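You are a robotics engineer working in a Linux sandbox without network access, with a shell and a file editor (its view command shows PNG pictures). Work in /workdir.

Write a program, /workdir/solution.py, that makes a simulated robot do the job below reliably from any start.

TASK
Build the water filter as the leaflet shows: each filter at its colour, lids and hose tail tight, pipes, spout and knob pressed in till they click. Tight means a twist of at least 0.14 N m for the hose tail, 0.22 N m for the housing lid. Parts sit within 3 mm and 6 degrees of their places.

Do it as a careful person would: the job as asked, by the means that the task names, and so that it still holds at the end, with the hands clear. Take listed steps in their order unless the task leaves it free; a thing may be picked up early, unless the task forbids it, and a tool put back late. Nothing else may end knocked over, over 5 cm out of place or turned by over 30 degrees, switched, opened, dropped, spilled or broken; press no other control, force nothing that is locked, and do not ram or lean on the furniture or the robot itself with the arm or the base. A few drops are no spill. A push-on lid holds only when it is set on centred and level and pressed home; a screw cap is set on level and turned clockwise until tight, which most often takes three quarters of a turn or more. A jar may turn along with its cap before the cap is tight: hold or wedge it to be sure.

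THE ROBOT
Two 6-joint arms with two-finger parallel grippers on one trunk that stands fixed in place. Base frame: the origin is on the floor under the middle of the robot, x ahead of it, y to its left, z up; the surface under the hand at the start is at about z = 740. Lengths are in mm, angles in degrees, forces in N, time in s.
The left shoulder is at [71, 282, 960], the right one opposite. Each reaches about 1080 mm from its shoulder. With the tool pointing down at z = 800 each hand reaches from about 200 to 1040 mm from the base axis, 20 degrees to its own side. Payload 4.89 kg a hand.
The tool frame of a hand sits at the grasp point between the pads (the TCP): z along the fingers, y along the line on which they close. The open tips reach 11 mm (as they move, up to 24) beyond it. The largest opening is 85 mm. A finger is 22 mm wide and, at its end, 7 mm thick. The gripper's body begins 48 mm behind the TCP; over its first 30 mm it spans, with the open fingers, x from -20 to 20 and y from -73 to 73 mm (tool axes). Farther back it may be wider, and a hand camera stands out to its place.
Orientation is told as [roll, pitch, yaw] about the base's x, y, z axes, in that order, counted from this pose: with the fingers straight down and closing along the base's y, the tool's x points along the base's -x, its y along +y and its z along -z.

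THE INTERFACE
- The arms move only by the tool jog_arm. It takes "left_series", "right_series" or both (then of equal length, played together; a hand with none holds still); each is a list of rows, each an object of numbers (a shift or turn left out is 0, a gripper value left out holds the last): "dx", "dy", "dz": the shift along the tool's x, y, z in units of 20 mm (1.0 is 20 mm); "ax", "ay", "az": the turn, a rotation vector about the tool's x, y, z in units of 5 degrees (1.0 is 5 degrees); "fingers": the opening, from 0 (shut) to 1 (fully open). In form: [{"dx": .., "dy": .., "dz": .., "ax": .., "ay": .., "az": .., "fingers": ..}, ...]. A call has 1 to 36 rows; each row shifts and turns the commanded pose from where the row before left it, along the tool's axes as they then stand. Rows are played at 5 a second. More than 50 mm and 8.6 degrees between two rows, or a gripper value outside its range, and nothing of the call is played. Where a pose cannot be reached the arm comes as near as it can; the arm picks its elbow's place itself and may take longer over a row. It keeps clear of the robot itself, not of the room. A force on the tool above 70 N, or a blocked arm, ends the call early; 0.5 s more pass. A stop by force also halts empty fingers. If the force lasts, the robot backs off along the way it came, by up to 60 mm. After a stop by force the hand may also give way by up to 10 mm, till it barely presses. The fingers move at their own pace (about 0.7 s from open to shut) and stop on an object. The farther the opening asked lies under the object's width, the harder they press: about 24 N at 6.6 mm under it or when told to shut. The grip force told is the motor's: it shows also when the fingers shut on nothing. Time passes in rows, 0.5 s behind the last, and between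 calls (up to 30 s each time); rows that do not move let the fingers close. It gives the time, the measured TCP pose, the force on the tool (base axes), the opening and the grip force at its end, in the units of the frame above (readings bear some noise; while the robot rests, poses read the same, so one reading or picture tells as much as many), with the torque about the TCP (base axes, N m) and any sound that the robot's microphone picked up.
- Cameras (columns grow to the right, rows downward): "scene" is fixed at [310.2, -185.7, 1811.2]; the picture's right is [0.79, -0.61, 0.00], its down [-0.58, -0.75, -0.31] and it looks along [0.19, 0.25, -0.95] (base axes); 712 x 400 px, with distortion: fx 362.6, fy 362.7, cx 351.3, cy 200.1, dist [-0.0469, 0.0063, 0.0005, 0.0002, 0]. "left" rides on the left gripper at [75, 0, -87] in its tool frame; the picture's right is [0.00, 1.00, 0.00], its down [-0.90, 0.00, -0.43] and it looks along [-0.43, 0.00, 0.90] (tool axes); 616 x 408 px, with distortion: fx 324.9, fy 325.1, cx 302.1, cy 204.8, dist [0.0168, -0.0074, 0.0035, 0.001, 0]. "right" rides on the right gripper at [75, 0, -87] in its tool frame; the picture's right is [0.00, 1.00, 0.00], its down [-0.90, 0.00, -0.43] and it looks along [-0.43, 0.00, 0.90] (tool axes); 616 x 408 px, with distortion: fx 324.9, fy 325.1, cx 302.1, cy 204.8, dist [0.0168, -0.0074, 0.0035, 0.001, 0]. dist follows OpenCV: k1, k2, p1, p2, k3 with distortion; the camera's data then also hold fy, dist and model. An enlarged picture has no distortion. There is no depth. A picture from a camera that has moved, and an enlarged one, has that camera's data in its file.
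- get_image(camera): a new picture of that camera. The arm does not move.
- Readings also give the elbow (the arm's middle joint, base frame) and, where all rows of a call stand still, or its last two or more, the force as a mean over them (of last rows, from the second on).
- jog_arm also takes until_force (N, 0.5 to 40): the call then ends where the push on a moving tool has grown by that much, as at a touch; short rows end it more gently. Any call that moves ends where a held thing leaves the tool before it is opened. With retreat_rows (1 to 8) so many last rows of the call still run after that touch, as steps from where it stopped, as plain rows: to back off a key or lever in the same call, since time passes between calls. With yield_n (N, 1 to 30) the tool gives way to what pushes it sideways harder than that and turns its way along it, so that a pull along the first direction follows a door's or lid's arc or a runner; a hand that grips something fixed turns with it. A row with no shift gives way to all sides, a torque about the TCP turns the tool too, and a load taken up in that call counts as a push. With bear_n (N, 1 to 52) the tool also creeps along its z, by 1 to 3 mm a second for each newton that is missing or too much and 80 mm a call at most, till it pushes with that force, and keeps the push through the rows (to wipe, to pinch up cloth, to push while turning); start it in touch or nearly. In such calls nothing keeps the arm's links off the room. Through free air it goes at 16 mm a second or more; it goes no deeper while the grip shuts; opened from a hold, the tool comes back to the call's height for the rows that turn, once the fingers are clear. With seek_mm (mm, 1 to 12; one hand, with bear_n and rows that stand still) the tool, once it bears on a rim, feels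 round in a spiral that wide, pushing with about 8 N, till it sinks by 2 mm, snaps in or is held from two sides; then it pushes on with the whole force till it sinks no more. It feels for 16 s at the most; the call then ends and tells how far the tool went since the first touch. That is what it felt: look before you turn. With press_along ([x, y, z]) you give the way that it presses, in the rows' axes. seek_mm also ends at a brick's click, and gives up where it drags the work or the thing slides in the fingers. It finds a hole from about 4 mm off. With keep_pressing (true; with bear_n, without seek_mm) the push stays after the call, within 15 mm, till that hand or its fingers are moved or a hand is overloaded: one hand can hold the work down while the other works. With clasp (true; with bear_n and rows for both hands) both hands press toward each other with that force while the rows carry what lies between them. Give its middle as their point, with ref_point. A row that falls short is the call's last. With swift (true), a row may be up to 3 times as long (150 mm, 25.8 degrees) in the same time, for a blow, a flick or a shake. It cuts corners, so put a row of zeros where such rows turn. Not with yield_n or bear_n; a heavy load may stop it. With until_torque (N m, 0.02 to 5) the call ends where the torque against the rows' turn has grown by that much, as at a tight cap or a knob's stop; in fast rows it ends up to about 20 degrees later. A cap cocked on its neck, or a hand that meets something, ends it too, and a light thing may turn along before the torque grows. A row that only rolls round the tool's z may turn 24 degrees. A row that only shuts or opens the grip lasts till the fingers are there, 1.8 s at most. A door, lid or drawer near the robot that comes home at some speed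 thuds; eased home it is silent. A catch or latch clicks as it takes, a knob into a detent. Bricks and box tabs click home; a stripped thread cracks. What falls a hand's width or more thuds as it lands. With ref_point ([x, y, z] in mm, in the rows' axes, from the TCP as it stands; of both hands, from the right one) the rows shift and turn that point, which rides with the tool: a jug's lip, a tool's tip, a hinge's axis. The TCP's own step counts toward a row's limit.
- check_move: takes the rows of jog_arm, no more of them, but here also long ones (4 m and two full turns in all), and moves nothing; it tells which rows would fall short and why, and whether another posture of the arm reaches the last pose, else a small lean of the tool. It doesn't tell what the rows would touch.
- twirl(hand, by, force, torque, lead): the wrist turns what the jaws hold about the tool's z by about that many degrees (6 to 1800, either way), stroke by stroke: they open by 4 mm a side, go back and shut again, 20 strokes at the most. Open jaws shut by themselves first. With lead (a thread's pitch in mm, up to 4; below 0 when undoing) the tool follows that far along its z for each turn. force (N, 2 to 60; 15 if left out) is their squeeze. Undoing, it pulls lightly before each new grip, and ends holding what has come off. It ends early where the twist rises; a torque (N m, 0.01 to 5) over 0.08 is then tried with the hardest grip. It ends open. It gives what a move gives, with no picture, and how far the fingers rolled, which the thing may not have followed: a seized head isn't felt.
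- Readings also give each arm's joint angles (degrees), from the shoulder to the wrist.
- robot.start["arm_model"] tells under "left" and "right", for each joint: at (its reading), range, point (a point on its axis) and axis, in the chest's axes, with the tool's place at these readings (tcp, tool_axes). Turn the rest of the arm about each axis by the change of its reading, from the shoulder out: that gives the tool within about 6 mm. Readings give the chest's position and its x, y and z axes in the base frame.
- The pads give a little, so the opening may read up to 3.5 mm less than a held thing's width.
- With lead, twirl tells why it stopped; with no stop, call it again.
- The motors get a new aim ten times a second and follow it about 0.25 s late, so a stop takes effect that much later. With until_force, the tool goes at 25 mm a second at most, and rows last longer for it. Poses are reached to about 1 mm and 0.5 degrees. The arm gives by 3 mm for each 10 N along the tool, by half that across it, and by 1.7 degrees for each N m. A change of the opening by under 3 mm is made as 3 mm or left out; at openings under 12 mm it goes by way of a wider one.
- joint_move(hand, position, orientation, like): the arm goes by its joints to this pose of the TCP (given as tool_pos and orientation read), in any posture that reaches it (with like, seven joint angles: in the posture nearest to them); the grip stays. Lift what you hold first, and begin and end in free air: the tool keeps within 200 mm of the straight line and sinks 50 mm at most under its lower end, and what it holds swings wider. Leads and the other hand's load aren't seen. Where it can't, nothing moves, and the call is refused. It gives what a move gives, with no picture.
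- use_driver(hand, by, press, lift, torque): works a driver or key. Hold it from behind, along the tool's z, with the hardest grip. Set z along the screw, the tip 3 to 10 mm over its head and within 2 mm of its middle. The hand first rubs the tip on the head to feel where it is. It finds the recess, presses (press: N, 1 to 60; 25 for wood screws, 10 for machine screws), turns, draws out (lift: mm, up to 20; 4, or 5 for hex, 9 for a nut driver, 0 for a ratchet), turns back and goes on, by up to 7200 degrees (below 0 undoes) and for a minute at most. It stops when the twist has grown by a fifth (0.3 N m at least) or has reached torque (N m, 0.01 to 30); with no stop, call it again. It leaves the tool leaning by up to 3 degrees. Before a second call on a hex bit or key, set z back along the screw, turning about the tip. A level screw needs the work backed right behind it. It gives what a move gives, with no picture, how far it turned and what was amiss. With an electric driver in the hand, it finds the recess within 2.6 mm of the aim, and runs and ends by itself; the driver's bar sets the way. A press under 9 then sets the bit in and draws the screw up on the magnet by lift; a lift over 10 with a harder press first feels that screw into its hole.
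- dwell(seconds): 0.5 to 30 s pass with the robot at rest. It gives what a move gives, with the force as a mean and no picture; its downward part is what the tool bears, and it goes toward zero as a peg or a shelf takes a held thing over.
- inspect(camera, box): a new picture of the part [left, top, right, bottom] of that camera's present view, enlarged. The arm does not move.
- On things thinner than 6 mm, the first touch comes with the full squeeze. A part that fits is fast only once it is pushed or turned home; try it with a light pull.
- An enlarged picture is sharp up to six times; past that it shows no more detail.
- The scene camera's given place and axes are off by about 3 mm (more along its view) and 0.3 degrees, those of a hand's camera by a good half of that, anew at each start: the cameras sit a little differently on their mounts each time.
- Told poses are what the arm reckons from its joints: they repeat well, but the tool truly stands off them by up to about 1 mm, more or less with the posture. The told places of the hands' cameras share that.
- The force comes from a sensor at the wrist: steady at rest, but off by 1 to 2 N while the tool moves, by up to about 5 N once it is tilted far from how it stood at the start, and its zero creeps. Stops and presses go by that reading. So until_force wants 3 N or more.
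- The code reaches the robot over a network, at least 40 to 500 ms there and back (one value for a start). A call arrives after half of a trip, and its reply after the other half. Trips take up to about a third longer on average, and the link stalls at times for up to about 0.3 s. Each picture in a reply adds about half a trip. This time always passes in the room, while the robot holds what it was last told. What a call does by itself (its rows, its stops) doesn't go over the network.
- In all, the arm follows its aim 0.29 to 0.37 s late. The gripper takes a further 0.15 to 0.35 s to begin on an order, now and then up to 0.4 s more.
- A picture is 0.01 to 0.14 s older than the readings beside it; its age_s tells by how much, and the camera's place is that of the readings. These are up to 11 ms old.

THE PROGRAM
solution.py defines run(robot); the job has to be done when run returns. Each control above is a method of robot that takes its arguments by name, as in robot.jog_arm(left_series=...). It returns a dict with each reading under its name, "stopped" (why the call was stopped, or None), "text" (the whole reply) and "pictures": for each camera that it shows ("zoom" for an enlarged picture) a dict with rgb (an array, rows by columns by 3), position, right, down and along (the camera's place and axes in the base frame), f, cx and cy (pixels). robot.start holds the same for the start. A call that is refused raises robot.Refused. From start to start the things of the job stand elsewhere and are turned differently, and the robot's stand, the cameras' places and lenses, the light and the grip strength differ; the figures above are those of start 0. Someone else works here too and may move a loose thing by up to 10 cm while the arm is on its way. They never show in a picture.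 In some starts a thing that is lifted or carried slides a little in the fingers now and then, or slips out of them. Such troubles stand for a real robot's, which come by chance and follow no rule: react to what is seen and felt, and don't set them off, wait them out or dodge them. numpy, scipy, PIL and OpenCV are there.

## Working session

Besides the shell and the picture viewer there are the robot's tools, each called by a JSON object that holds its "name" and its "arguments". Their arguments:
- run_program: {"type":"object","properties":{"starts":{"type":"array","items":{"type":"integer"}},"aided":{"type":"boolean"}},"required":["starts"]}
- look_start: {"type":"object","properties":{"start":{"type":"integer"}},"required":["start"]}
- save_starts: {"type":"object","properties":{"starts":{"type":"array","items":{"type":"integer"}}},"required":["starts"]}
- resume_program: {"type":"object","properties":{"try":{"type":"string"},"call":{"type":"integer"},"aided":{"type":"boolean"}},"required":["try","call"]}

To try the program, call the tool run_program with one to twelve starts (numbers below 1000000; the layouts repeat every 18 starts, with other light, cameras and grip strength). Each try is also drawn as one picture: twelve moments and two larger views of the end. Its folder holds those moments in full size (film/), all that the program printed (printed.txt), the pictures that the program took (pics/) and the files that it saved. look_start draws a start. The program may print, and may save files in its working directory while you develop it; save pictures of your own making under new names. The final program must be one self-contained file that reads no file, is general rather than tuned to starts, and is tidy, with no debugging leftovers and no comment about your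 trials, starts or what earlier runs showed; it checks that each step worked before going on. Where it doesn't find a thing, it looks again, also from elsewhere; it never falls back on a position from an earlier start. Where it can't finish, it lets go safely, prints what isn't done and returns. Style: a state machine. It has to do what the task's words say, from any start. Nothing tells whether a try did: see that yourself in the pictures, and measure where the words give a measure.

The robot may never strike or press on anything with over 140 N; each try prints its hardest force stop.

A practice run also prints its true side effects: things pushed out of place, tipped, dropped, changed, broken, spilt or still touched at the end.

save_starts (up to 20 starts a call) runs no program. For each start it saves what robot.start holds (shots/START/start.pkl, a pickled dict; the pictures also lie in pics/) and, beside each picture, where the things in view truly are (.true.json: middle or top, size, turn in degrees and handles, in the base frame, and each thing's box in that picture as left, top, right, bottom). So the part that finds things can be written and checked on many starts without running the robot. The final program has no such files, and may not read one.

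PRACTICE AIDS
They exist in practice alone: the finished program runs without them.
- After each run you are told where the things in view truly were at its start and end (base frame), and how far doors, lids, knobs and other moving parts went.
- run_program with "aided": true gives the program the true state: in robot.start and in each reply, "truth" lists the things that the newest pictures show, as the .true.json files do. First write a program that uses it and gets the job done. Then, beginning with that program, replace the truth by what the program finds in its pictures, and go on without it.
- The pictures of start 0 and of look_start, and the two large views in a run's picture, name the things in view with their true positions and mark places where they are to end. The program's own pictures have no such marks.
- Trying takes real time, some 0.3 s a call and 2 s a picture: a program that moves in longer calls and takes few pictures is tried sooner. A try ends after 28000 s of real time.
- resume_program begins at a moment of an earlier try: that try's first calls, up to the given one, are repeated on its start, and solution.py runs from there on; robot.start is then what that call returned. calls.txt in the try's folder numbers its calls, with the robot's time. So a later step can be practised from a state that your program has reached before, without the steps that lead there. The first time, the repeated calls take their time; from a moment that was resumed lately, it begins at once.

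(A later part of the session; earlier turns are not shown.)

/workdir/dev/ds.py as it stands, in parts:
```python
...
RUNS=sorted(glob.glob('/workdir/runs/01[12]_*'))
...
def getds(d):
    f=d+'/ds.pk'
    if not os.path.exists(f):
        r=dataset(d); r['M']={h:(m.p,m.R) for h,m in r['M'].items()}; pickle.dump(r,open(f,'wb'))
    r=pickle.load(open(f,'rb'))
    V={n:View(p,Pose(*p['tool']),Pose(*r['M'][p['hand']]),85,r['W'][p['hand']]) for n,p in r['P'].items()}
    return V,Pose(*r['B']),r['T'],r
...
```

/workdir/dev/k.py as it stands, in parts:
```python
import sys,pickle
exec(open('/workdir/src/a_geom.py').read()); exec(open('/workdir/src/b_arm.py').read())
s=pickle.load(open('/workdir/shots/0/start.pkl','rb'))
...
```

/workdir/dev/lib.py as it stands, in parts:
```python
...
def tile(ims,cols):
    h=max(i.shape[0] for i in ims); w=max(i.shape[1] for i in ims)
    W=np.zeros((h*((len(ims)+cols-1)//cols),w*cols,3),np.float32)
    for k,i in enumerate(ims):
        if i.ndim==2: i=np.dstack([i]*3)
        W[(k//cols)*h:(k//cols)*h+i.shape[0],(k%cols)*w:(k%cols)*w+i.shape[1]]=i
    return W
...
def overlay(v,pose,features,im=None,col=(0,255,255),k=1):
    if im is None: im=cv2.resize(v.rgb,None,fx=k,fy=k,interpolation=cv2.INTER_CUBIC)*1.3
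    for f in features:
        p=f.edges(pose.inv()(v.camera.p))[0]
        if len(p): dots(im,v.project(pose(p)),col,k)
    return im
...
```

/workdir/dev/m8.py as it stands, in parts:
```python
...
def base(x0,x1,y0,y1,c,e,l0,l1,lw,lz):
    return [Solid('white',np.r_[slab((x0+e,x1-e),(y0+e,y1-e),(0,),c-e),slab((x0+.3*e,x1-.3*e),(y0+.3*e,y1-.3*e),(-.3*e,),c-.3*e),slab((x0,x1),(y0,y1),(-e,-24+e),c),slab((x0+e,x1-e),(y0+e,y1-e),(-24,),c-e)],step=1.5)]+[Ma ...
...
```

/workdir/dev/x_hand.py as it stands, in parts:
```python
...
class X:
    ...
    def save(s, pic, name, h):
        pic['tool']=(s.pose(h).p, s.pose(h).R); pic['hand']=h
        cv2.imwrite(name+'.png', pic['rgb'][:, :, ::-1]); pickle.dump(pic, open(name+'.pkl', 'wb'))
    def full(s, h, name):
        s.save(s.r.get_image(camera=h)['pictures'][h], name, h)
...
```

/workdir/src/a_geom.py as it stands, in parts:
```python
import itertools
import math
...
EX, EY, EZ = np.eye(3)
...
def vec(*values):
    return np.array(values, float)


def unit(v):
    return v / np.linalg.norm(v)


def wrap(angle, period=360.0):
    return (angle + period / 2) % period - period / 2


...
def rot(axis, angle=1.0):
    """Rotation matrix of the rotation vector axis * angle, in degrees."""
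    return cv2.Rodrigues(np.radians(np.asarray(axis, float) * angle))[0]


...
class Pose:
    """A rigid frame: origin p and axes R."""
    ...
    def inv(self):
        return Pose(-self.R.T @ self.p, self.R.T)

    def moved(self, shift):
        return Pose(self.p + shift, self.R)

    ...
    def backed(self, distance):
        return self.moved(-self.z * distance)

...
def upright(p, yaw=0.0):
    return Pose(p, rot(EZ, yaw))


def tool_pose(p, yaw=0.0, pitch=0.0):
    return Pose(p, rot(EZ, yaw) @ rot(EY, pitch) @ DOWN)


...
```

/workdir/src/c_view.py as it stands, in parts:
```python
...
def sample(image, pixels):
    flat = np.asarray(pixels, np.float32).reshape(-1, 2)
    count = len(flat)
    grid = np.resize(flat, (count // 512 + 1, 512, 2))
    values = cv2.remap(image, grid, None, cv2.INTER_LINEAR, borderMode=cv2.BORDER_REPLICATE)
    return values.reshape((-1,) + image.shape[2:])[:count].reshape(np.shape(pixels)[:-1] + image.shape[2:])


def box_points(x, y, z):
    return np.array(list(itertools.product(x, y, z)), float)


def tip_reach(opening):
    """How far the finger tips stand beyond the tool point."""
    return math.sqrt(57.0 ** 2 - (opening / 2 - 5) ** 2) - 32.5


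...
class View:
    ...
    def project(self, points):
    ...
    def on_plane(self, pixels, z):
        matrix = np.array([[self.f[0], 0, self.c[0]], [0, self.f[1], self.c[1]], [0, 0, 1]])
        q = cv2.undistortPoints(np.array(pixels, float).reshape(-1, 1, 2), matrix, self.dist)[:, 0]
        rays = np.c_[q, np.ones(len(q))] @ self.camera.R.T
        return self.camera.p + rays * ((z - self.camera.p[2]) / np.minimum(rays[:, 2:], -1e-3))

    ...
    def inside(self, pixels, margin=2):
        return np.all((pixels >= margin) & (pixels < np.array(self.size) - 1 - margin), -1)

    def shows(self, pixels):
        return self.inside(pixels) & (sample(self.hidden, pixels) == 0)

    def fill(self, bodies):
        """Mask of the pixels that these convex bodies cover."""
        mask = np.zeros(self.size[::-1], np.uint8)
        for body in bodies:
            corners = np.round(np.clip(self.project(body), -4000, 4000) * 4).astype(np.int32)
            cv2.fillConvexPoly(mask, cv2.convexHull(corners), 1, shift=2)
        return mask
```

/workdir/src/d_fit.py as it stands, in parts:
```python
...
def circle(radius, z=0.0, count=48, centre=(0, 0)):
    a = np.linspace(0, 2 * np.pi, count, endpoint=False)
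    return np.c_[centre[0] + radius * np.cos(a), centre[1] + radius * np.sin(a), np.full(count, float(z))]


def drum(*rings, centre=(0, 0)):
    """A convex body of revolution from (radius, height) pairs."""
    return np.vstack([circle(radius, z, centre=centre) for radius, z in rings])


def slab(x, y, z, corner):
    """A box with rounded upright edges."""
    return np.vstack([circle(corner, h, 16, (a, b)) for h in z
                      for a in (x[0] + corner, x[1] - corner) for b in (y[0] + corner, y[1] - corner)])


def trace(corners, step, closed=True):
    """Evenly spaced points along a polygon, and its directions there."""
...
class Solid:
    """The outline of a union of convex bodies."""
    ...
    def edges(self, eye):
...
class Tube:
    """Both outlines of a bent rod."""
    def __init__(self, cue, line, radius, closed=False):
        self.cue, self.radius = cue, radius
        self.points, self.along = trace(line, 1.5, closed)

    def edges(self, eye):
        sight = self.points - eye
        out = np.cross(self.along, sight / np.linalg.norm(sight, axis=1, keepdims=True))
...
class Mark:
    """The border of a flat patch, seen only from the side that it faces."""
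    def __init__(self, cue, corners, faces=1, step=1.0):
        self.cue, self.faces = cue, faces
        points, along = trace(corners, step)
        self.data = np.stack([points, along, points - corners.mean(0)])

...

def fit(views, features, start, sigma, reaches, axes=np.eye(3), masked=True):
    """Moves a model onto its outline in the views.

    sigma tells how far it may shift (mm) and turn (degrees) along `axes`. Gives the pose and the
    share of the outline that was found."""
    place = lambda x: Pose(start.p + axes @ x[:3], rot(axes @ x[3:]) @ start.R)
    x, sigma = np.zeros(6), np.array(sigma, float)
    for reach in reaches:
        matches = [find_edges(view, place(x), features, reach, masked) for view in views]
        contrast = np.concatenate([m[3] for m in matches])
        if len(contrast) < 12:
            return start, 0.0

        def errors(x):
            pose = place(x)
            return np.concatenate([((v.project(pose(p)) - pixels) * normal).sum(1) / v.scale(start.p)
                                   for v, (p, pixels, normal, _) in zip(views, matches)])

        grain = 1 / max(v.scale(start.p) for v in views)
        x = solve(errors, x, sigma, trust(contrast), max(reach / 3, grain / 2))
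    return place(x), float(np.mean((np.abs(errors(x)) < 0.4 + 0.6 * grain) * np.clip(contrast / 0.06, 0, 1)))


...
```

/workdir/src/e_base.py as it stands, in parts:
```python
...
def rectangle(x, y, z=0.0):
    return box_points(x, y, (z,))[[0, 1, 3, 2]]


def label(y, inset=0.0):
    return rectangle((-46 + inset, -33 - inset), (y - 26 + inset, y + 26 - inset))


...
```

View /workdir/dev/v.png

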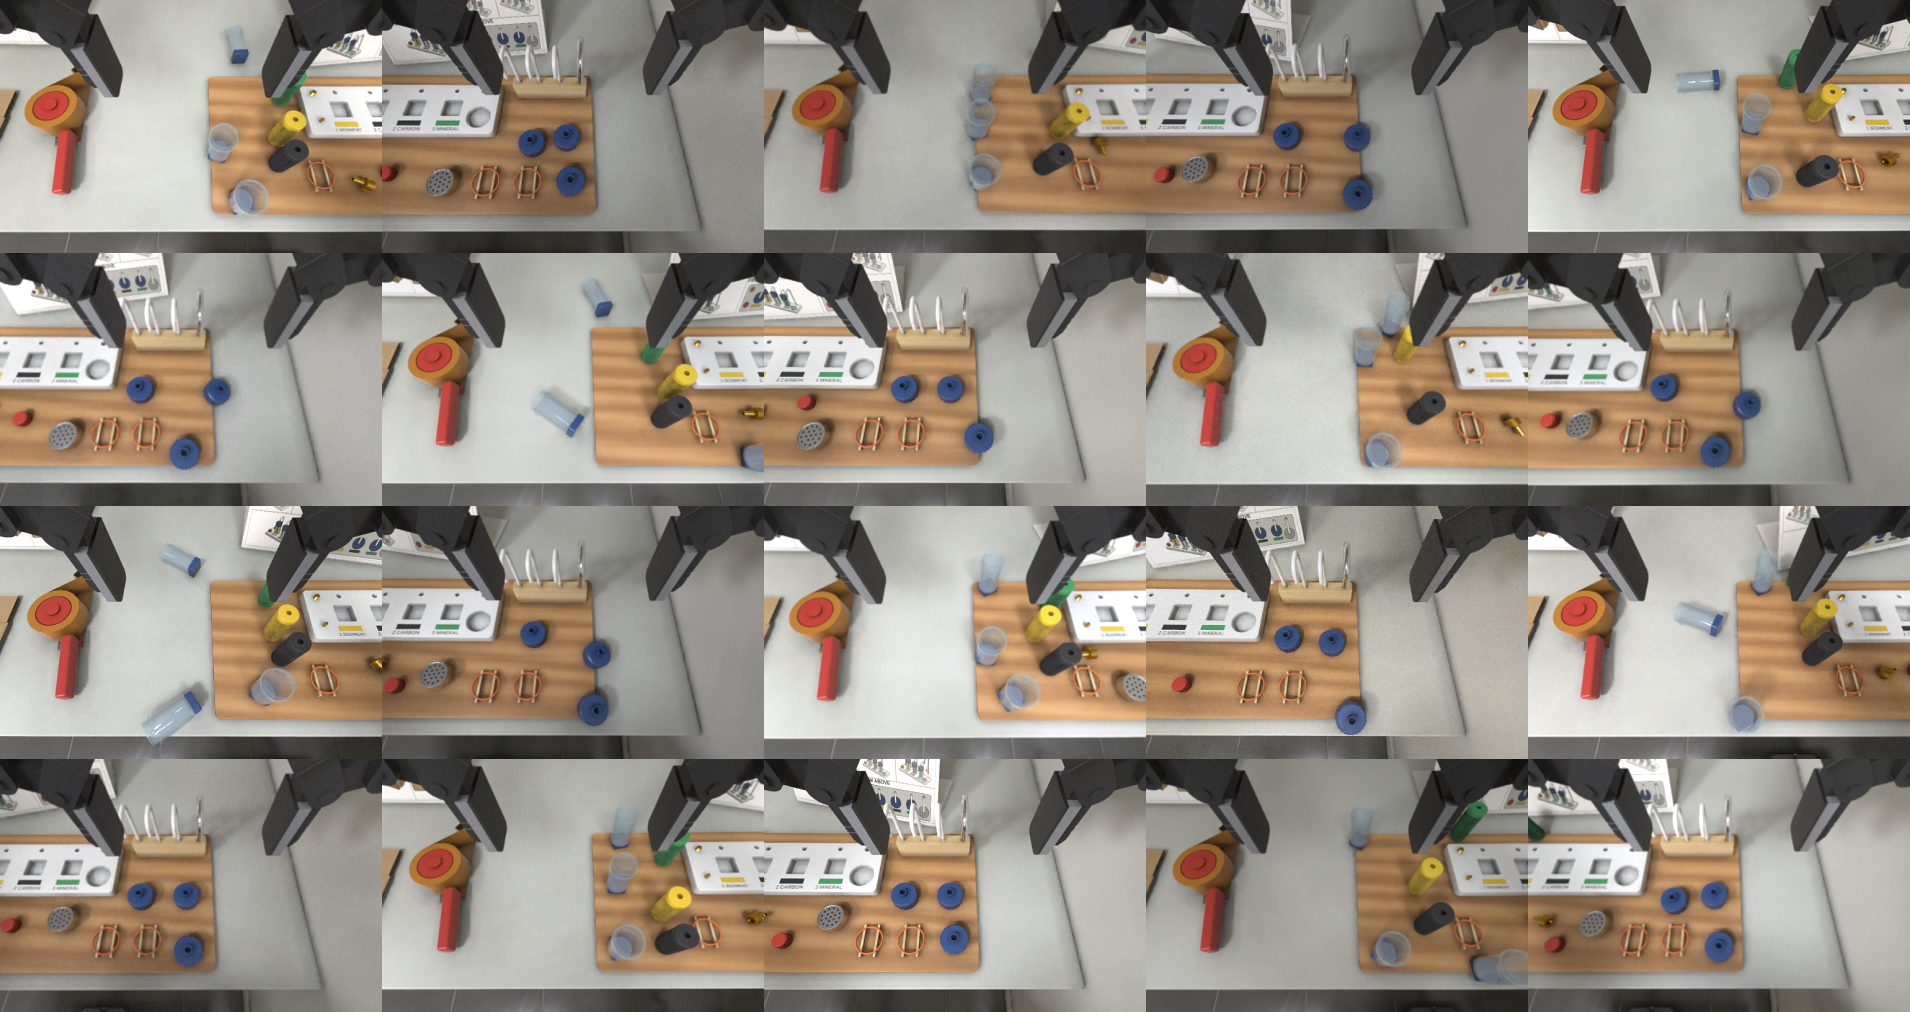

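```bash
cd /workdir; cat > dev/c1.py <<'E'
exec(open('/workdir/dev/ds.py').read().rsplit("if __name__",1)[0])
D={}
def add(k,v,pts):
    u=v.project(pts); ok=v.shows(u)
    if ok.any(): D.setdefault(k,[]).append(sample(v.log,u[ok]))
rng=np.random.default_rng(0)
for d in RUNS:
    V,B,T,r=getds(d)
    for n,v in V.items():
        for t in T:
            c=vec(*t['centre']); k=t['name']
            if np.linalg.norm((c-v.camera.p)[:2])>300: continue
            if k=='drip cup': add(k,v,c+np.r_[circle(22,12,12),circle(12,11,12)])
            elif k=='flow knob': add(k,v,c+np.r_[circle(8,5,12)])
            elif k=='hose tail': add(k,v,c+np.r_[circle(4,0,8),circle(2,0,4)])
            elif k=='housing seal': add(k,v,c+circle(26.4,0,24))
            elif k=='housing lid': add(k,v,c+circle(20,0,24))
            elif k.endswith('filter'): add(k+' top',v,c+circle(13,48,12)); add(k+' side',v,c+circle(10,-25,12))
            elif k=='filter housing' and t['tilt']==0: add('foot',v,c+circle(12,-42,12)); add('clear',v,c+circle(12,25,12))
            elif k=='filter housing': add('clear lying',v,c+circle(12,0,12))
        add('wood',v,B(np.c_[rng.uniform(-215,-75,30),rng.uniform(-140,60,30),np.full(30,-24)]))
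        add('table',v,B(np.c_[rng.uniform(-215,100,30),rng.uniform(450,600,30),np.full(30,-34)]))
        add('table',v,B(np.c_[rng.uniform(-215,100,30),rng.uniform(-590,-470,30),np.full(30,-34)]))
        add('rail',v,B([(x,-188+s,-16) for x in (-175,-165,-155) for s in (-13,13)]))
        add('rack',v,B([(45,y,18) for y in (-265,-310,-355)]))
for k,x in D.items():
    x=np.vstack(x); f=np.c_[x[:,0]-x[:,1],x[:,1]-x[:,2],x[:,1]]
    print(f'{k:22s}',*[np.percentile(f[:,i],[5,25,50,75,95]).round(2) for i in range(3)])
E
python3 dev/c1.py
```

```text
drip cup               [-0.    0.01  0.01  0.02  0.04] [-0.03 -0.01  0.01  0.03  0.05] [-0.8  -0.69 -0.61 -0.5  -0.23]
sediment filter top    [0.11 0.14 0.16 0.17 0.18] [0.97 1.02 1.07 1.09 1.12] [-0.26 -0.16 -0.11 -0.06  0.04]
sediment filter side   [0.17 0.19 0.2  0.22 0.25] [0.8  0.87 0.92 1.   1.16] [-1.16 -0.9  -0.75 -0.6  -0.32]
housing seal           [0.42 0.48 0.5  0.52 0.55] [0.36 0.4  0.43 0.46 0.54] [-0.98 -0.81 -0.69 -0.59 -0.48]
carbon filter top      [-0.03 -0.01 -0.    0.01  0.03] [-0.07 -0.05 -0.04 -0.03 -0.01] [-1.4  -1.27 -1.23 -1.19 -1.07]
carbon filter side     [-0.01  0.01  0.03  0.07  0.12] [-0.06 -0.03 -0.01  0.03  0.1 ] [-2.16 -1.84 -1.61 -1.46 -1.2 ]
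foot                   [-0.09 -0.08 -0.06 -0.03  0.03] [-0.14 -0.11 -0.09 -0.07 -0.03] [-0.71 -0.63 -0.55 -0.47 -0.35]
clear                  [-0.09 -0.07 -0.05  0.05  0.13] [-0.14 -0.1  -0.01  0.04  0.14] [-0.77 -0.62 -0.52 -0.4  -0.21]
mineral filter top     [-0.73 -0.71 -0.7  -0.69 -0.66] [0.41 0.42 0.43 0.44 0.45] [-0.51 -0.44 -0.38 -0.33 -0.25]
mineral filter side    [-0.62 -0.58 -0.55 -0.54 -0.51] [0.34 0.37 0.38 0.4  0.46] [-1.2  -1.   -0.92 -0.81 -0.67]
hose tail              [0.14 0.24 0.29 0.33 0.42] [0.52 0.82 1.03 1.19 1.56] [-1.26 -1.02 -0.87 -0.65 -0.13]
flow knob              [0.89 0.95 0.97 1.   1.03] [0.05 0.08 0.1  0.11 0.13] [-1.36 -1.23 -1.17 -1.1  -0.98]
wood                   [0.03 0.25 0.27 0.29 0.32] [0.03 0.31 0.34 0.37 0.4 ] [-1.12 -0.74 -0.62 -0.5  -0.37]
table                  [-0.02 -0.01 -0.01 -0.    0.01] [0.01 0.02 0.03 0.04 0.05] [-0.42 -0.32 -0.23 -0.12 -0.  ]
rail                   [0.11 0.13 0.15 0.16 0.24] [0.19 0.23 0.25 0.27 0.39] [-0.8  -0.5  -0.34 -0.21 -0.07]
rack                   [0.14 0.15 0.15 0.16 0.17] [0.27 0.28 0.29 0.3  0.32] [-0.44 -0.33 -0.27 -0.21 -0.12]
clear lying            [-0.1  -0.09 -0.09 -0.08 -0.07] [-0.06 -0.05 -0.05 -0.04 -0.03] [-0.41 -0.3  -0.24 -0.18 -0.14]
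housing lid            [-0.36 -0.34 -0.32 -0.29 -0.25] [-0.48 -0.46 -0.45 -0.43 -0.39] [-1.26 -1.12 -1.04 -0.96 -0.89]
```

```bash
cd /workdir; python3 - <<'E'
s=open('src/d_fit.py').read()
s=s.replace('''        self.cue, self.radius = cue, radius
        self.points, self.along = trace(line, 1.5, closed)
''','''        self.cue, self.radius = cue, radius
        self.points, self.along = trace(line, 1.5, closed)
        ball = radius * 1.2 * np.r_[np.eye(3), -np.eye(3)]
        self.bodies = [np.r_[a + ball, b + ball] for a, b in zip(line, np.roll(line, -1, 0) if closed else line[1:])]
''')
s=s.replace('''        self.cue, self.faces = cue, faces
''','''        self.cue, self.faces, self.bodies = cue, faces, []
''')
s=s.replace('''def fit(views, features, start, sigma, reaches, axes=np.eye(3), masked=True):''','''def fit(views, features, start, sigma, reaches, frame=None, masked=True):''')
s=s.replace('''    sigma tells how far it may shift (mm) and turn (degrees) along `axes`. Gives the pose and the
    share of the outline that was found."""
    place = lambda x: Pose(start.p + axes @ x[:3], rot(axes @ x[3:]) @ start.R)
''','''    sigma tells how far it may shift (mm) and turn (degrees) in `frame`. Gives the pose and the
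    share of the outline that was found."""
    frame = frame or Pose(start.p)
    within = frame.inv() * start
    place = lambda x: frame * Pose(x[:3], rot(x[3:])) * within
''')
open('src/d_fit.py','w').write(s)
s=open('src/c_view.py').read()
s=s.replace('''    def fill(self, bodies):''','''    def without(self, bodies):
        """The same view with these convex bodies blanked out."""
        view = copy.copy(self)
        view.hidden = self.hidden | self.fill(bodies)
        return view

    def fill(self, bodies):''')
s=s.replace('''            corners = np.round(''','''            if ((body - self.camera.p) @ self.camera.z).max() < 10:
                continue
            corners = np.round(''')
open('src/c_view.py','w').write(s)
s=open('src/a_geom.py').read()
open('src/a_geom.py','w').write(s.replace('import itertools','import copy\nimport itertools'))
E
cat > src/f_kinds.py <<'E'


# ---------------------------------------------------------------- the parts
# A part's frame lies at the bottom of its axis as it is to stand in the filter, with z up.

class Kind:
    """What is known beforehand about a sort of part."""

    symmetry = 15       # it looks the same after a turn by this angle
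    entry = 14.0        # how far above its seat it first meets the rest
    leans = (0, 10, -10, 20, -20, 30, -30)

    def __init__(self, name, colour, outline, rings, width, hold, bite, lying, **traits):
        """rings: (radius, bottom, top) of the cylinders that bound it. The jaws take it where it is
        `width` wide, at the height `hold`, and reach `bite` beyond. lying: (height, tilt) of its frame on its side."""
        self.name, self.colour, self.outline, self.width, self.bite = name, colour, outline, width, bite
        self.rods = [(vec(0, 0, bottom), vec(0, 0, top), radius) for radius, bottom, top in rings]
        self.hold, self.lying, self.spins = vec(0, 0, hold), lying, range(0, 360, 15)
        self.silhouette = outline[0]
        self.__dict__.update(traits)
        self.bodies = [body for feature in outline for body in feature.bodies]
        corners = np.vstack(self.bodies)
        self.middle = (corners.min(0) + corners.max(0)) / 2
        self.height, self.radius = corners[:, 2].max(), np.ptp(corners[:, 0]) / 2
        self.size = np.linalg.norm(np.ptp(corners, axis=0)[::2])

    def grasp(self, spin, lean):
        """The tool's pose in the part's frame."""
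        bite = self.bite if abs(lean) < 40 else min(self.bite, self.hold[2] / 3)
        return tool_pose(self.hold, spin, lean).backed(tip_reach(self.width) - bite)

    def rests(self):
        """The ways in which it can lie on a level face, with its middle over the origin."""
        poses = [upright((0, 0, 0), yaw) for yaw in range(0, 90 if self.symmetry == 90 else 1, 15)]
        if self.lying:
            poses += [upright((0, 0, self.lying[0]), yaw) * Pose(R=rot(EY, self.lying[1])) for yaw in range(0, 360, 15)]
            poses.append(Pose((0, 0, self.height), rot(EY, 180)))
        return [pose.moved(pose(self.middle) * (-1, -1, 0)) for pose in poses]


def crook(span, top, drop, bend, start=0.0):
    a = np.linspace(0, np.pi / 2, 7)
    return np.vstack([[(0, 0, start)], np.c_[bend * (np.cos(a) - 1), 0 * a, top + bend * (np.sin(a) - 1)],
                      np.c_[bend * (1 - np.sin(a)) - span, 0 * a, top + bend * (np.cos(a) - 1)],
                      [(-span, 0, top - drop)]])


def bent_tube(name, colour, cue, span, top, drop, bend, radius):
    line = crook(span, top, drop, bend)
    ends = [Solid(cue, drum((radius, z), (radius, z + 3), centre=(x, 0)), step=0.7) for x, _, z in line[[0, -1]]]
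    return Kind(name, colour, [Tube(cue, line, radius)], [], 2 * radius, 0, 14, None,
                hold=vec(-0.45 * bend, 0, top - 0.45 * bend), spins=(0,), symmetry=360, line=line,
                rods=[(a, b, radius) for a, b in zip(line[[0, 1, 4, 7, 8, 11, 14]], line[[1, 4, 7, 8, 11, 14, 15]])])


def cartridge(name, colour, cue):
    outline = [Solid(cue, drum((20, 0), (20, 82), (20.3, 82), (20.3, 94.5), (19, 96))), Mark('dark', circle(5, 96))]
    return Kind(name, colour, outline, [(20.3, 0, 96)], 40.5, 88, 8, (20.3, 90), entry=96.0)


FOOT = slab((-19.7, 19.7), (-19.7, 19.7), (0, 14), 4)
HOUSING = Kind('housing', 'clear', [Solid('blue', FOOT, drum((24.2, 14), (24.2, 85.5)), drum((28, 85.5), (28, 89)),
                                          drum((23.7, 89), (23.7, 104)), step=2.5), Solid('blue', FOOT, step=0.8)],
               [(26.3, 0, 14), (24.2, 14, 104), (28, 85.5, 89)], 55.6, 87, 17, (23.5, 87), symmetry=90)
FILTERS = [cartridge('sediment filter', 'yellow', 'yellow'), cartridge('carbon filter', 'black', 'dark'),
           cartridge('mineral filter', 'green', 'green')]
LID = Kind('lid', 'blue', [Solid('blue', drum((28.8, 0), (28.8, 22), (26.3, 24.5)), drum((8.2, 24), (8.2, 35.5))),
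                           Mark('dark', circle(4.4, 34))],
           [(28.8, 0, 24.5), (8.2, 24, 36)], 57.4, 14, 7, (28.8, 90), leans=(0,), entry=22.0)
KNOB = Kind('knob', 'red', [Solid('red', drum((14.9, 0), (14.9, 16.5), (11.8, 19.5)), step=0.8)],
            [(14.9, 0, 19.5)], 29.5, 10, 7, (14.9, 90), entry=12.0)
TAIL = Kind('hose tail', 'yellow', [Solid('yellow', drum((12.8, 0), (12.8, 13.3)),
                                          drum((4.85, 13), (4.85, 30), (3.8, 35)), step=0.8)],
            [(12.8, 0, 13.3), (4.85, 13, 35)], 25.6, 9, 6.5, (12.8, 90), leans=(0,), entry=10.0)
CUP = Kind('drip cup', 'grey', [Mark('blue', circle(26, 25.5)), Solid(None, drum((26, 0), (26, 25.5)), step=4)],
           [(26, 0, 26)], 51.7, 21, 5.5, (26, 90), leans=(0, 10, -10))
SEAL = Kind('seal', 'orange', [Tube('red', circle(26.5, 1.75, 32), 1.75, True)], [(28.3, 0, 3.5)], 5.2, 0, 1.75, None,
            leans=(0,), entry=25.0)
E
python3 - <<'E'
s=open('/workdir/src/f_kinds.py').read()
s=s.replace('''    ends = [Solid(cue, drum((radius, z), (radius, z + 3), centre=(x, 0)), step=0.7) for x, _, z in line[[0, -1]]]
''','')
open('/workdir/src/f_kinds.py','w').write(s)
E
cat > src/g_spot.py <<'E'


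# ---------------------------------------------------------------- finding loose parts

SEARCH_AREA = (-255, 300), (-600, 620)
BASE_BODY = box_points((-65, 65), (-187.5, 167.5), (BOARD, 0))
RACK_BODY = box_points((38, 71), (-400, -220), (BOARD, 22))
RAIL_SITES = [(-165, -188), (-165, -272), (-150, 165)]
RAIL_TOP = BOARD + 8.75


def ramp(x, zero, one):
    return np.clip((x - zero) / (one - zero), 0, 1)


def beyond(points, area):
    """By how much points lie outside a rectangle, along x and y."""
    low, high = np.transpose(area)
    return points[..., :2] - np.clip(points[..., :2], low, high)


def within(points, area):
    return ~beyond(points, area).any(-1)


def floor_height(points, kind=None):
    """Height of what lies under points of the base's frame."""
    z = np.where(within(points, BOARD_AREA), BOARD, TABLE)
    z = np.where(within(points, ((-65, 65), (-187, 167))), 0.0, z)
    for x, y in RAIL_SITES if kind is SEAL else ():
        z = np.where(within(points, ((x - 16, x + 16), (y - 12, y + 12))), RAIL_TOP, z)
    return z


def evidence(view, base, colour):
    """For each pixel, from 0 to 1, how well it agrees with a part's colour."""
    red, green, blue = cv2.split(cv2.GaussianBlur(view.log, (0, 0), 0.7))
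    a, b = red - green, green - blue
    neutral = np.abs(a) + np.abs(b)
    if colour in ('clear', 'grey', 'white'):
        wood = view.fill([base(rectangle(*BOARD_AREA, BOARD))]) > view.fill([base(BASE_BODY)])
        if colour == 'clear':
            return np.where(wood, ramp(a + b, 0.48, 0.3), ramp(a + b, -0.03, -0.11)).astype(np.float32)
        if colour == 'white':
            return (ramp(neutral, 0.35, 0.2) * np.where(wood, 1, ramp(green, -0.15, 0))).astype(np.float32)
        return (ramp(neutral, 0.25, 0.1) * ramp(green, -1.3, -1) * ramp(a + b, -0.12, -0.05)
                * np.where(wood, 1, ramp(green, -0.3, -0.5))).astype(np.float32)
    return {'yellow': lambda: ramp(b, 0.47, 0.65) * ramp(a, 0.55, 0.45),
            'green': lambda: ramp(a, -0.2, -0.4) * ramp(b, 0.1, 0.25),
            'red': lambda: ramp(a, 0.55, 0.75) * ramp(b, 0.35, 0.22),
            'orange': lambda: ramp(a, 0.35, 0.46) * ramp(b, 0.2, 0.3) * ramp(b, 0.8, 0.65),
            'blue': lambda: ramp(a + b, -0.25, -0.45) * ramp(b, -0.12, -0.25),
            'black': lambda: ramp(green, -0.8, -1.0) * ramp(neutral, 0.4, 0.25)}[colour]()


def agreement(views, maps, kind, pose, shifts):
    """How well the colour fills a part's outline and ends at it, for the pose moved by each shift."""
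    total, count = np.zeros((2, 2, len(shifts)))
    centre = pose.moved(shifts.mean(0))
    for view, colour in zip(views, maps):
        if not view.inside(view.project(centre(kind.middle)), -20):
            continue
        eye = centre.inv()(view.camera.p)
        points, along, out = kind.silhouette.edges(eye)
        if not len(points):
            continue
        points, along, out = (a[::len(points) // 40 + 1] for a in (points, along, out))
        normal = np.cross(along, points - eye)
        normal *= np.sign((normal * out).sum(1, keepdims=True)) / np.linalg.norm(normal, axis=1, keepdims=True)
        thin = isinstance(kind.silhouette, Tube)
        inner = points - out if thin else np.r_[points - 3 * normal, (points + kind.middle)[::2] / 2]
        for k, probes in enumerate((inner, points + 4 * normal)):
            pixels = view.project(pose(probes) + shifts[:, None])
            weight = view.shows(pixels) * view.scale(centre.p) / len(probes)
            total[k] += (sample(colour, pixels) * weight).sum(1)
            count[k] += weight.sum(1)
    return (total[0] / (count[0] + 0.08)) - 0.8 * (total[1] + 0.03) / (count[1] + 0.06)


def settle(views, base, kind, pose, reaches):
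    """Fits a resting part; it may be tipped only where it lies across an edge."""
    middle = pose(kind.middle)
    feet = base.inv()(np.r_[middle + circle(kind.radius, 0, 8), pose([(0, 0, 0), (0, 0, kind.height)])])
    level = np.ptp(floor_height(feet)) == 0
    start = [pose]
    if not level and pose.tilt < 45 and kind.height < 2 * kind.radius:
        over = base.R[:, :2] @ beyond(base.inv()(middle), np.add(BOARD_AREA, (kind.radius / 2, -kind.radius / 2)))
        if over.any() and pose.tilt < 5:
            tipped = Pose(middle * (1, 1, 0) + EZ * (base.p[2] + BOARD - 2), rot(np.cross(EZ, unit(over)), 17) @ pose.R)
            start.append(tipped.moved((middle - tipped(kind.middle)) * (1, 1, 0)))
    fits = []
    for guess in start:
        give = 0.3 if level or guess.tilt < 1 else 6
        fits.append(fit(views, kind.outline, guess, (6, 6, 0.6 + give / 2, give, give, 12), reaches, Pose(middle)))
    return max(fits, key=lambda found: found[1])


def spot(views, base, kind, wanted, near=None):
    """Searches the views for up to `wanted` parts of a kind, if given only `near` a (point, distance)."""
    maps = [evidence(view, base, kind.colour) for view in views]
    to_base, guesses = base.inv(), []
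    for rests in ([r for r in kind.rests() if (r.tilt > 45) + (r.tilt > 135) == way] for way in range(3)):
        if not rests:
            continue
        cells = np.zeros((220, 320), np.uint8)
        for view, colour in zip(views, maps):
            scale = view.f[0] / (view.camera.p[2] - base.p[2])
            thick = kind is not SEAL and not kind.symmetry == 360
            body = cv2.blur(colour * (view.hidden == 0), (int(scale * (10 if thick else 56)) + 1,) * 2)
            pixels = np.argwhere(body[::2, ::2] > (0.6 if thick else 0.07))[:, ::-1] * 2
            if len(pixels):
                points = to_base(view.on_plane(pixels, base.p[2] + BOARD + rests[0](kind.middle)[2]))
                keep = within(points, SEARCH_AREA)
                if near:
                    keep &= np.linalg.norm(points - to_base(near[0]), axis=1) < near[1] + 30
                cells[tuple(np.round((points[keep, :2] + (400, 640)) / 4).astype(int).T)] = 1
        labels, count = ndimage.label(cv2.dilate(cells, np.ones((2, 2), np.uint8)))
        for number in range(1, count + 1):
            seeds = np.argwhere(labels == number) * 4.0 - (400, 640)
            if kind.radius > 18 and kind is not SEAL:
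                seeds = seeds[seeds.sum(1) % 8 == 0]
            if not 4 < len(seeds) < 3000:
                continue
            seeds = base(np.c_[seeds, floor_height(seeds, kind)])
            for rest in rests:
                scores = agreement(views, maps, kind, rest, seeds) - 0.05 * (rest.tilt > 135)
                best = np.argsort(-scores)
                for _ in range(wanted):
                    if len(best) and scores[best[0]] > 0.25:
                        guesses.append((scores[best[0]], rest.moved(seeds[best[0]])))
                        best = best[np.linalg.norm(seeds[best] - seeds[best[0]], axis=1) > 1.6 * kind.radius]
    guesses.sort(key=lambda guess: -guess[0])
    found = []
    while guesses and len(found) < wanted:
        first = guesses[0][1](kind.middle)
        close = [np.linalg.norm(pose(kind.middle) - first) < 0.8 * kind.size for _, pose in guesses]
        rivals = {}
        for (score, pose), is_close in zip(guesses, close):
            if is_close and score > guesses[0][0] - 0.15:
                rivals.setdefault(tuple(np.round(pose.z)), pose)
        rated = []
        for pose in list(rivals.values())[:3]:
            pose, share = settle(views, base, kind, pose, (5, 4, 3, 2))
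            rated.append((agreement(views, maps, kind, pose, np.zeros((1, 3)))[0] + share / 2, pose))
        score, pose = max(rated, key=lambda entry: entry[0])
        if score > 0.75:
            found.append((pose, score))
            views = [view.without([pose(body) for body in kind.bodies]) for view in views]
        else:
            pose = guesses[0][1]
        guesses = [(s, p) for s, p in guesses
                   if np.linalg.norm(p(kind.middle) - pose(kind.middle)) > 1.6 * kind.radius and
                   np.linalg.norm(p(kind.middle) - first) > 1.0]
    return found
E
cat > dev/t1.py <<'E'
exec(open('/workdir/dev/ds.py').read().rsplit("if __name__",1)[0])
NAMES={'housing':'filter housing','lid':'housing lid','knob':'flow knob','seal':'housing seal'}
for d in RUNS:
    if len(sys.argv)>1 and not any(d.endswith('start'+a) for a in sys.argv[1:]): continue
    V,B,T,r=getds(d); t0=time.time()
    fixed=[B(label(y,-2)) for y in STATIONS]+[B(drum((7,0),(7,13),centre=c)) for c in (STUD,SHAFT)]
    vs=[v.without(fixed) for v in V.values()]
    out=[]; F=[]
    for k,n in [(f,1) for f in FILTERS]+[(LID,3),(KNOB,1),(TAIL,1),(SEAL,3),(CUP,1),(HOUSING,3)]:
        f=spot(vs,B,k,n); F+=[(k,p) for p,s in f]
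        for p,s in f:
            c=p(k.middle); tt=[t for t in T if t['name']==NAMES.get(k.name,k.name)]
            t=min(tt,key=lambda t:np.linalg.norm(c-t['centre'])); e=np.linalg.norm(c-t['centre'])
            ye=wrap(p.yaw-t['yaw'],90) if k is HOUSING and t['tilt']==0 else 0
            bad=e>4 or abs(p.tilt-t['tilt'])>5 or abs(ye)>5
            out.append(f"{k.name[:3]} {s:.2f}"+(f" [{(c-t['centre']).round()} t{p.tilt:.0f}/{t['tilt']} y{ye:.0f}]" if bad else ''))
            vs=[v.without([p(b) for b in k.bodies]) for v in vs]
        if len(f)<n: out.append('MISSING '+k.name)
    print(d[-8:],round(time.time()-t0,1),*out)
ims=[]
for n in ('L0','L1','L2','R1'):
    im=V[n].rgb*1.3
    for k,p in F: overlay(V[n],p,k.outline,im)
    ims.append(im[::-1,::-1])
save(tile(ims,2))
E
python3 dev/t1.py
```

```text
_start19 10.0 sed 1.31 [[-2.  0. -3.] t180/0 y0] car 1.24 min 1.30 lid 1.03 [[-95. -11.  -1.] t0/0 y0] lid 1.03 lid 1.07 kno 0.96 [[-0.  1. -2.] t90/0 y0] hos 1.15 sea 1.25 sea 1.23 sea 1.25 dri 1.36 hou 1.12 hou 1.04 hou 1.03
start116 10.3 sed 1.34 [[-0. -1. -2.] t179/0 y0] car 1.20 min 1.33 [[-1. -0. -1.] t179/0 y0] lid 1.20 [[-119.    4.    0.] t4/0 y0] lid 1.17 lid 1.01 kno 1.00 [[ 1.  1. -0.] t90/0 y0] hos 1.23 sea 1.27 sea 1.24 sea 1.22 dri 1.42 hou 0.99 hou 1.01 hou 0.90
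start135 11.0 sed 1.36 [[ 0. -0. -2.] t179/0 y0] car 1.29 [[-0. -0. -1.] t180/0 y0] min 1.39 [[-0.  0. -0.] t180/0 y0] lid 1.25 [[ -1.   3. -12.] t166/17 y0] lid 1.15 [[-131.   70.    3.] t0/17 y0] lid 1.08 kno 0.96 [[-1. -3. -0.] t90/0 y0] hos 1.21 sea 1.25 sea 1.24 sea 1.23 dri 1.38 hou 1.10 hou 1.12 hou 0.99
start155 10.6 sed 1.35 [[-0. -1. -1.] t180/0 y0] car 1.29 [[-0. -0. -0.] t180/0 y0] min 1.37 [[-0. -1. -1.] t180/0 y0] lid 1.08 lid 1.16 [[-106.  -59.   -0.] t4/0 y0] lid 1.12 kno 1.03 [[ 1. -0. -1.] t90/0 y0] hos 1.12 sea 1.28 sea 1.26 sea 1.12 dri 1.39 hou 1.22 hou 0.99 hou 0.93
start175 9.6 sed 1.29 car 1.22 [[-0. -1. -1.] t180/0 y0] min 1.30 [[-0. -1. -1.] t180/0 y0] lid 1.17 [[-96.  68.  -8.] t177/16 y0] lid 1.27 [[ -1.   3. -11.] t167/16 y0] lid 1.00 kno 1.01 [[-1. -0.  2.] t90/0 y0] hos 1.25 sea 1.24 sea 1.25 sea 1.15 dri 1.40 hou 1.03 hou 1.06 hou 0.85
start196 11.1 sed 1.27 car 1.25 min 1.37 [[-1. -0.  1.] t180/0 y0] lid 1.31 [[  0.   4. -11.] t163/20 y0] lid 1.07 lid 1.25 [[-108.   15.  -13.] t165/20 y0] kno 0.94 [[ 2. -0.  1.] t90/0 y0] hos 1.24 sea 1.28 sea 1.29 sea 1.30 dri 1.39 hou 1.21 hou 1.12 hou 0.97
_start20 10.4 sed 1.33 [[ 0. -0. -4.] t179/0 y0] car 1.23 min 1.25 lid 1.09 [[-152.  -39.  -15.] t168/0 y0] lid 1.02 lid 1.04 kno 0.95 [[-1. -3. -0.] t90/0 y0] hos 1.01 sea 1.21 sea 1.15 sea 1.04 dri 1.24 hou 1.20 hou 1.09 hou 1.18
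_start39 10.9 sed 1.32 [[-1. -0. -1.] t180/0 y0] car 1.26 min 1.28 lid 1.00 [[-118.   -8.    2.] t0/0 y0] lid 0.97 lid 0.96 kno 0.97 [[-0. -0.  1.] t90/0 y0] hos 1.15 sea 1.09 sea 1.05 sea 1.04 dri 1.24 hou 1.04 hou 1.04 [[-1. -0.  1.] t0/0 y7] hou 0.86
_start58 10.2 sed 1.32 [[-0. -0. -0.] t180/0 y0] car 1.27 [[-1. -1.  0.] t180/0 y0] min 1.37 [[-1. -1. -0.] t180/0 y0] lid 1.06 [[-96. -10.  -0.] t0/0 y0] lid 1.12 lid 1.00 kno 1.02 [[-1. -3.  0.] t90/0 y0] hos 1.17 sea 1.28 sea 1.25 sea 1.22 dri 1.36 hou 1.14 hou 1.17 hou 1.07
_start77 12.5 sed 1.38 [[-0. -1. -2.] t179/0 y0] car 1.25 min 1.31 lid 1.04 [[-112.  -12.    1.] t0/0 y0] lid 1.05 lid 1.01 kno 1.22 hos 1.22 sea 1.26 sea 1.28 sea 1.25 dri 1.37 hou 1.17 hou 1.18 hou 0.94
_start96 10.6 sed 1.33 [[-1. -1. -1.] t180/0 y0] car 1.21 min 1.38 [[-1.  0. -1.] t179/0 y0] lid 1.01 [[-78. -40.  -0.] t0/0 y0] lid 1.03 lid 1.08 kno 0.96 [[-1. -3.  1.] t90/0 y0] hos 1.29 sea 1.24 sea 1.24 sea 1.22 dri 1.33 hou 1.15 hou 1.14 hou 1.08
```

```bash
cd /workdir; cat > dev/t2.py <<'E'
exec(open('/workdir/dev/ds.py').read().rsplit("if __name__",1)[0])
ims=[]
for d in RUNS[:3]:
    V,B,T,r=getds(d); vs=list(V.values())
    for k,name in ((KNOB,'flow knob'),(LID,'housing lid')):
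        c=vec(*[t for t in T if t['name']==name][-1]['centre'])
        maps=[evidence(v,B,k.colour) for v in vs]
        o=[]
        for rest in k.rests()[::4]+k.rests()[-1:]:
            p,sh=settle(vs,B,k,rest.moved((c[0],c[1],B.p[2]-24)),(5,4,3,2)); o.append(f'{p.tilt:.0f}:{agreement(vs,maps,k,p,np.zeros((1,3)))[0]:.2f}/{sh:.2f}')
            if len(o)==1: P=p
        print(name,*o,P.p-c)
        for n in ('R0','R1'):
            v=V[n]; u=(v.project(c)*4).astype(int); i=list(V).index(n)
            im=overlay(v,P,k.outline,k=4); m=cv2.resize(maps[i],None,fx=4,fy=4)*255
            if u.min()>130: ims+=[x[u[1]-130:u[1]+130,u[0]-130:u[0]+130][::-1,::-1] for x in (im,m)]
save(tile(ims[:14],7))
E
python3 dev/t2.py
```

```text
flow knob 0:0.72/0.72 90:0.70/0.38 90:0.74/0.43 90:0.69/0.41 90:0.64/0.44 90:0.71/0.44 90:0.70/0.39 180:0.72/0.69 [ -0.66191441  -0.07958851 -10.79225984]
housing lid 0:0.74/0.61 90:0.54/0.25 90:0.46/0.27 90:0.58/0.26 90:0.44/0.21 90:0.49/0.30 90:0.55/0.22 180:0.60/0.44 [ -0.35525339  -0.7399225  -19.078518  ]
flow knob 0:0.75/0.80 90:0.72/0.43 90:0.73/0.48 90:0.73/0.41 90:0.71/0.41 90:0.73/0.48 90:0.75/0.41 180:0.74/0.79 [ 0.70209976 -0.4690359  -9.00616108]
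housing lid 3:0.75/0.85 65:0.72/0.50 87:0.53/0.25 87:0.60/0.31 119:0.74/0.60 120:0.72/0.63 126:0.72/0.79 177:0.75/0.91 [  1.17310349  -0.33893644 -16.7345791 ]
flow knob 0:0.73/0.86 90:0.75/0.43 90:0.74/0.49 90:0.69/0.43 90:0.69/0.44 90:0.71/0.47 90:0.74/0.46 180:0.72/0.80 [ -0.29775414  -0.1174362  -10.04056671]
housing lid 15:0.81/0.88 72:0.66/0.36 88:0.42/0.20 78:0.66/0.38 95:0.51/0.21 83:0.71/0.52 121:0.68/0.50 166:0.80/0.92 [ -0.66916383   4.11730402 -16.02091837]
```

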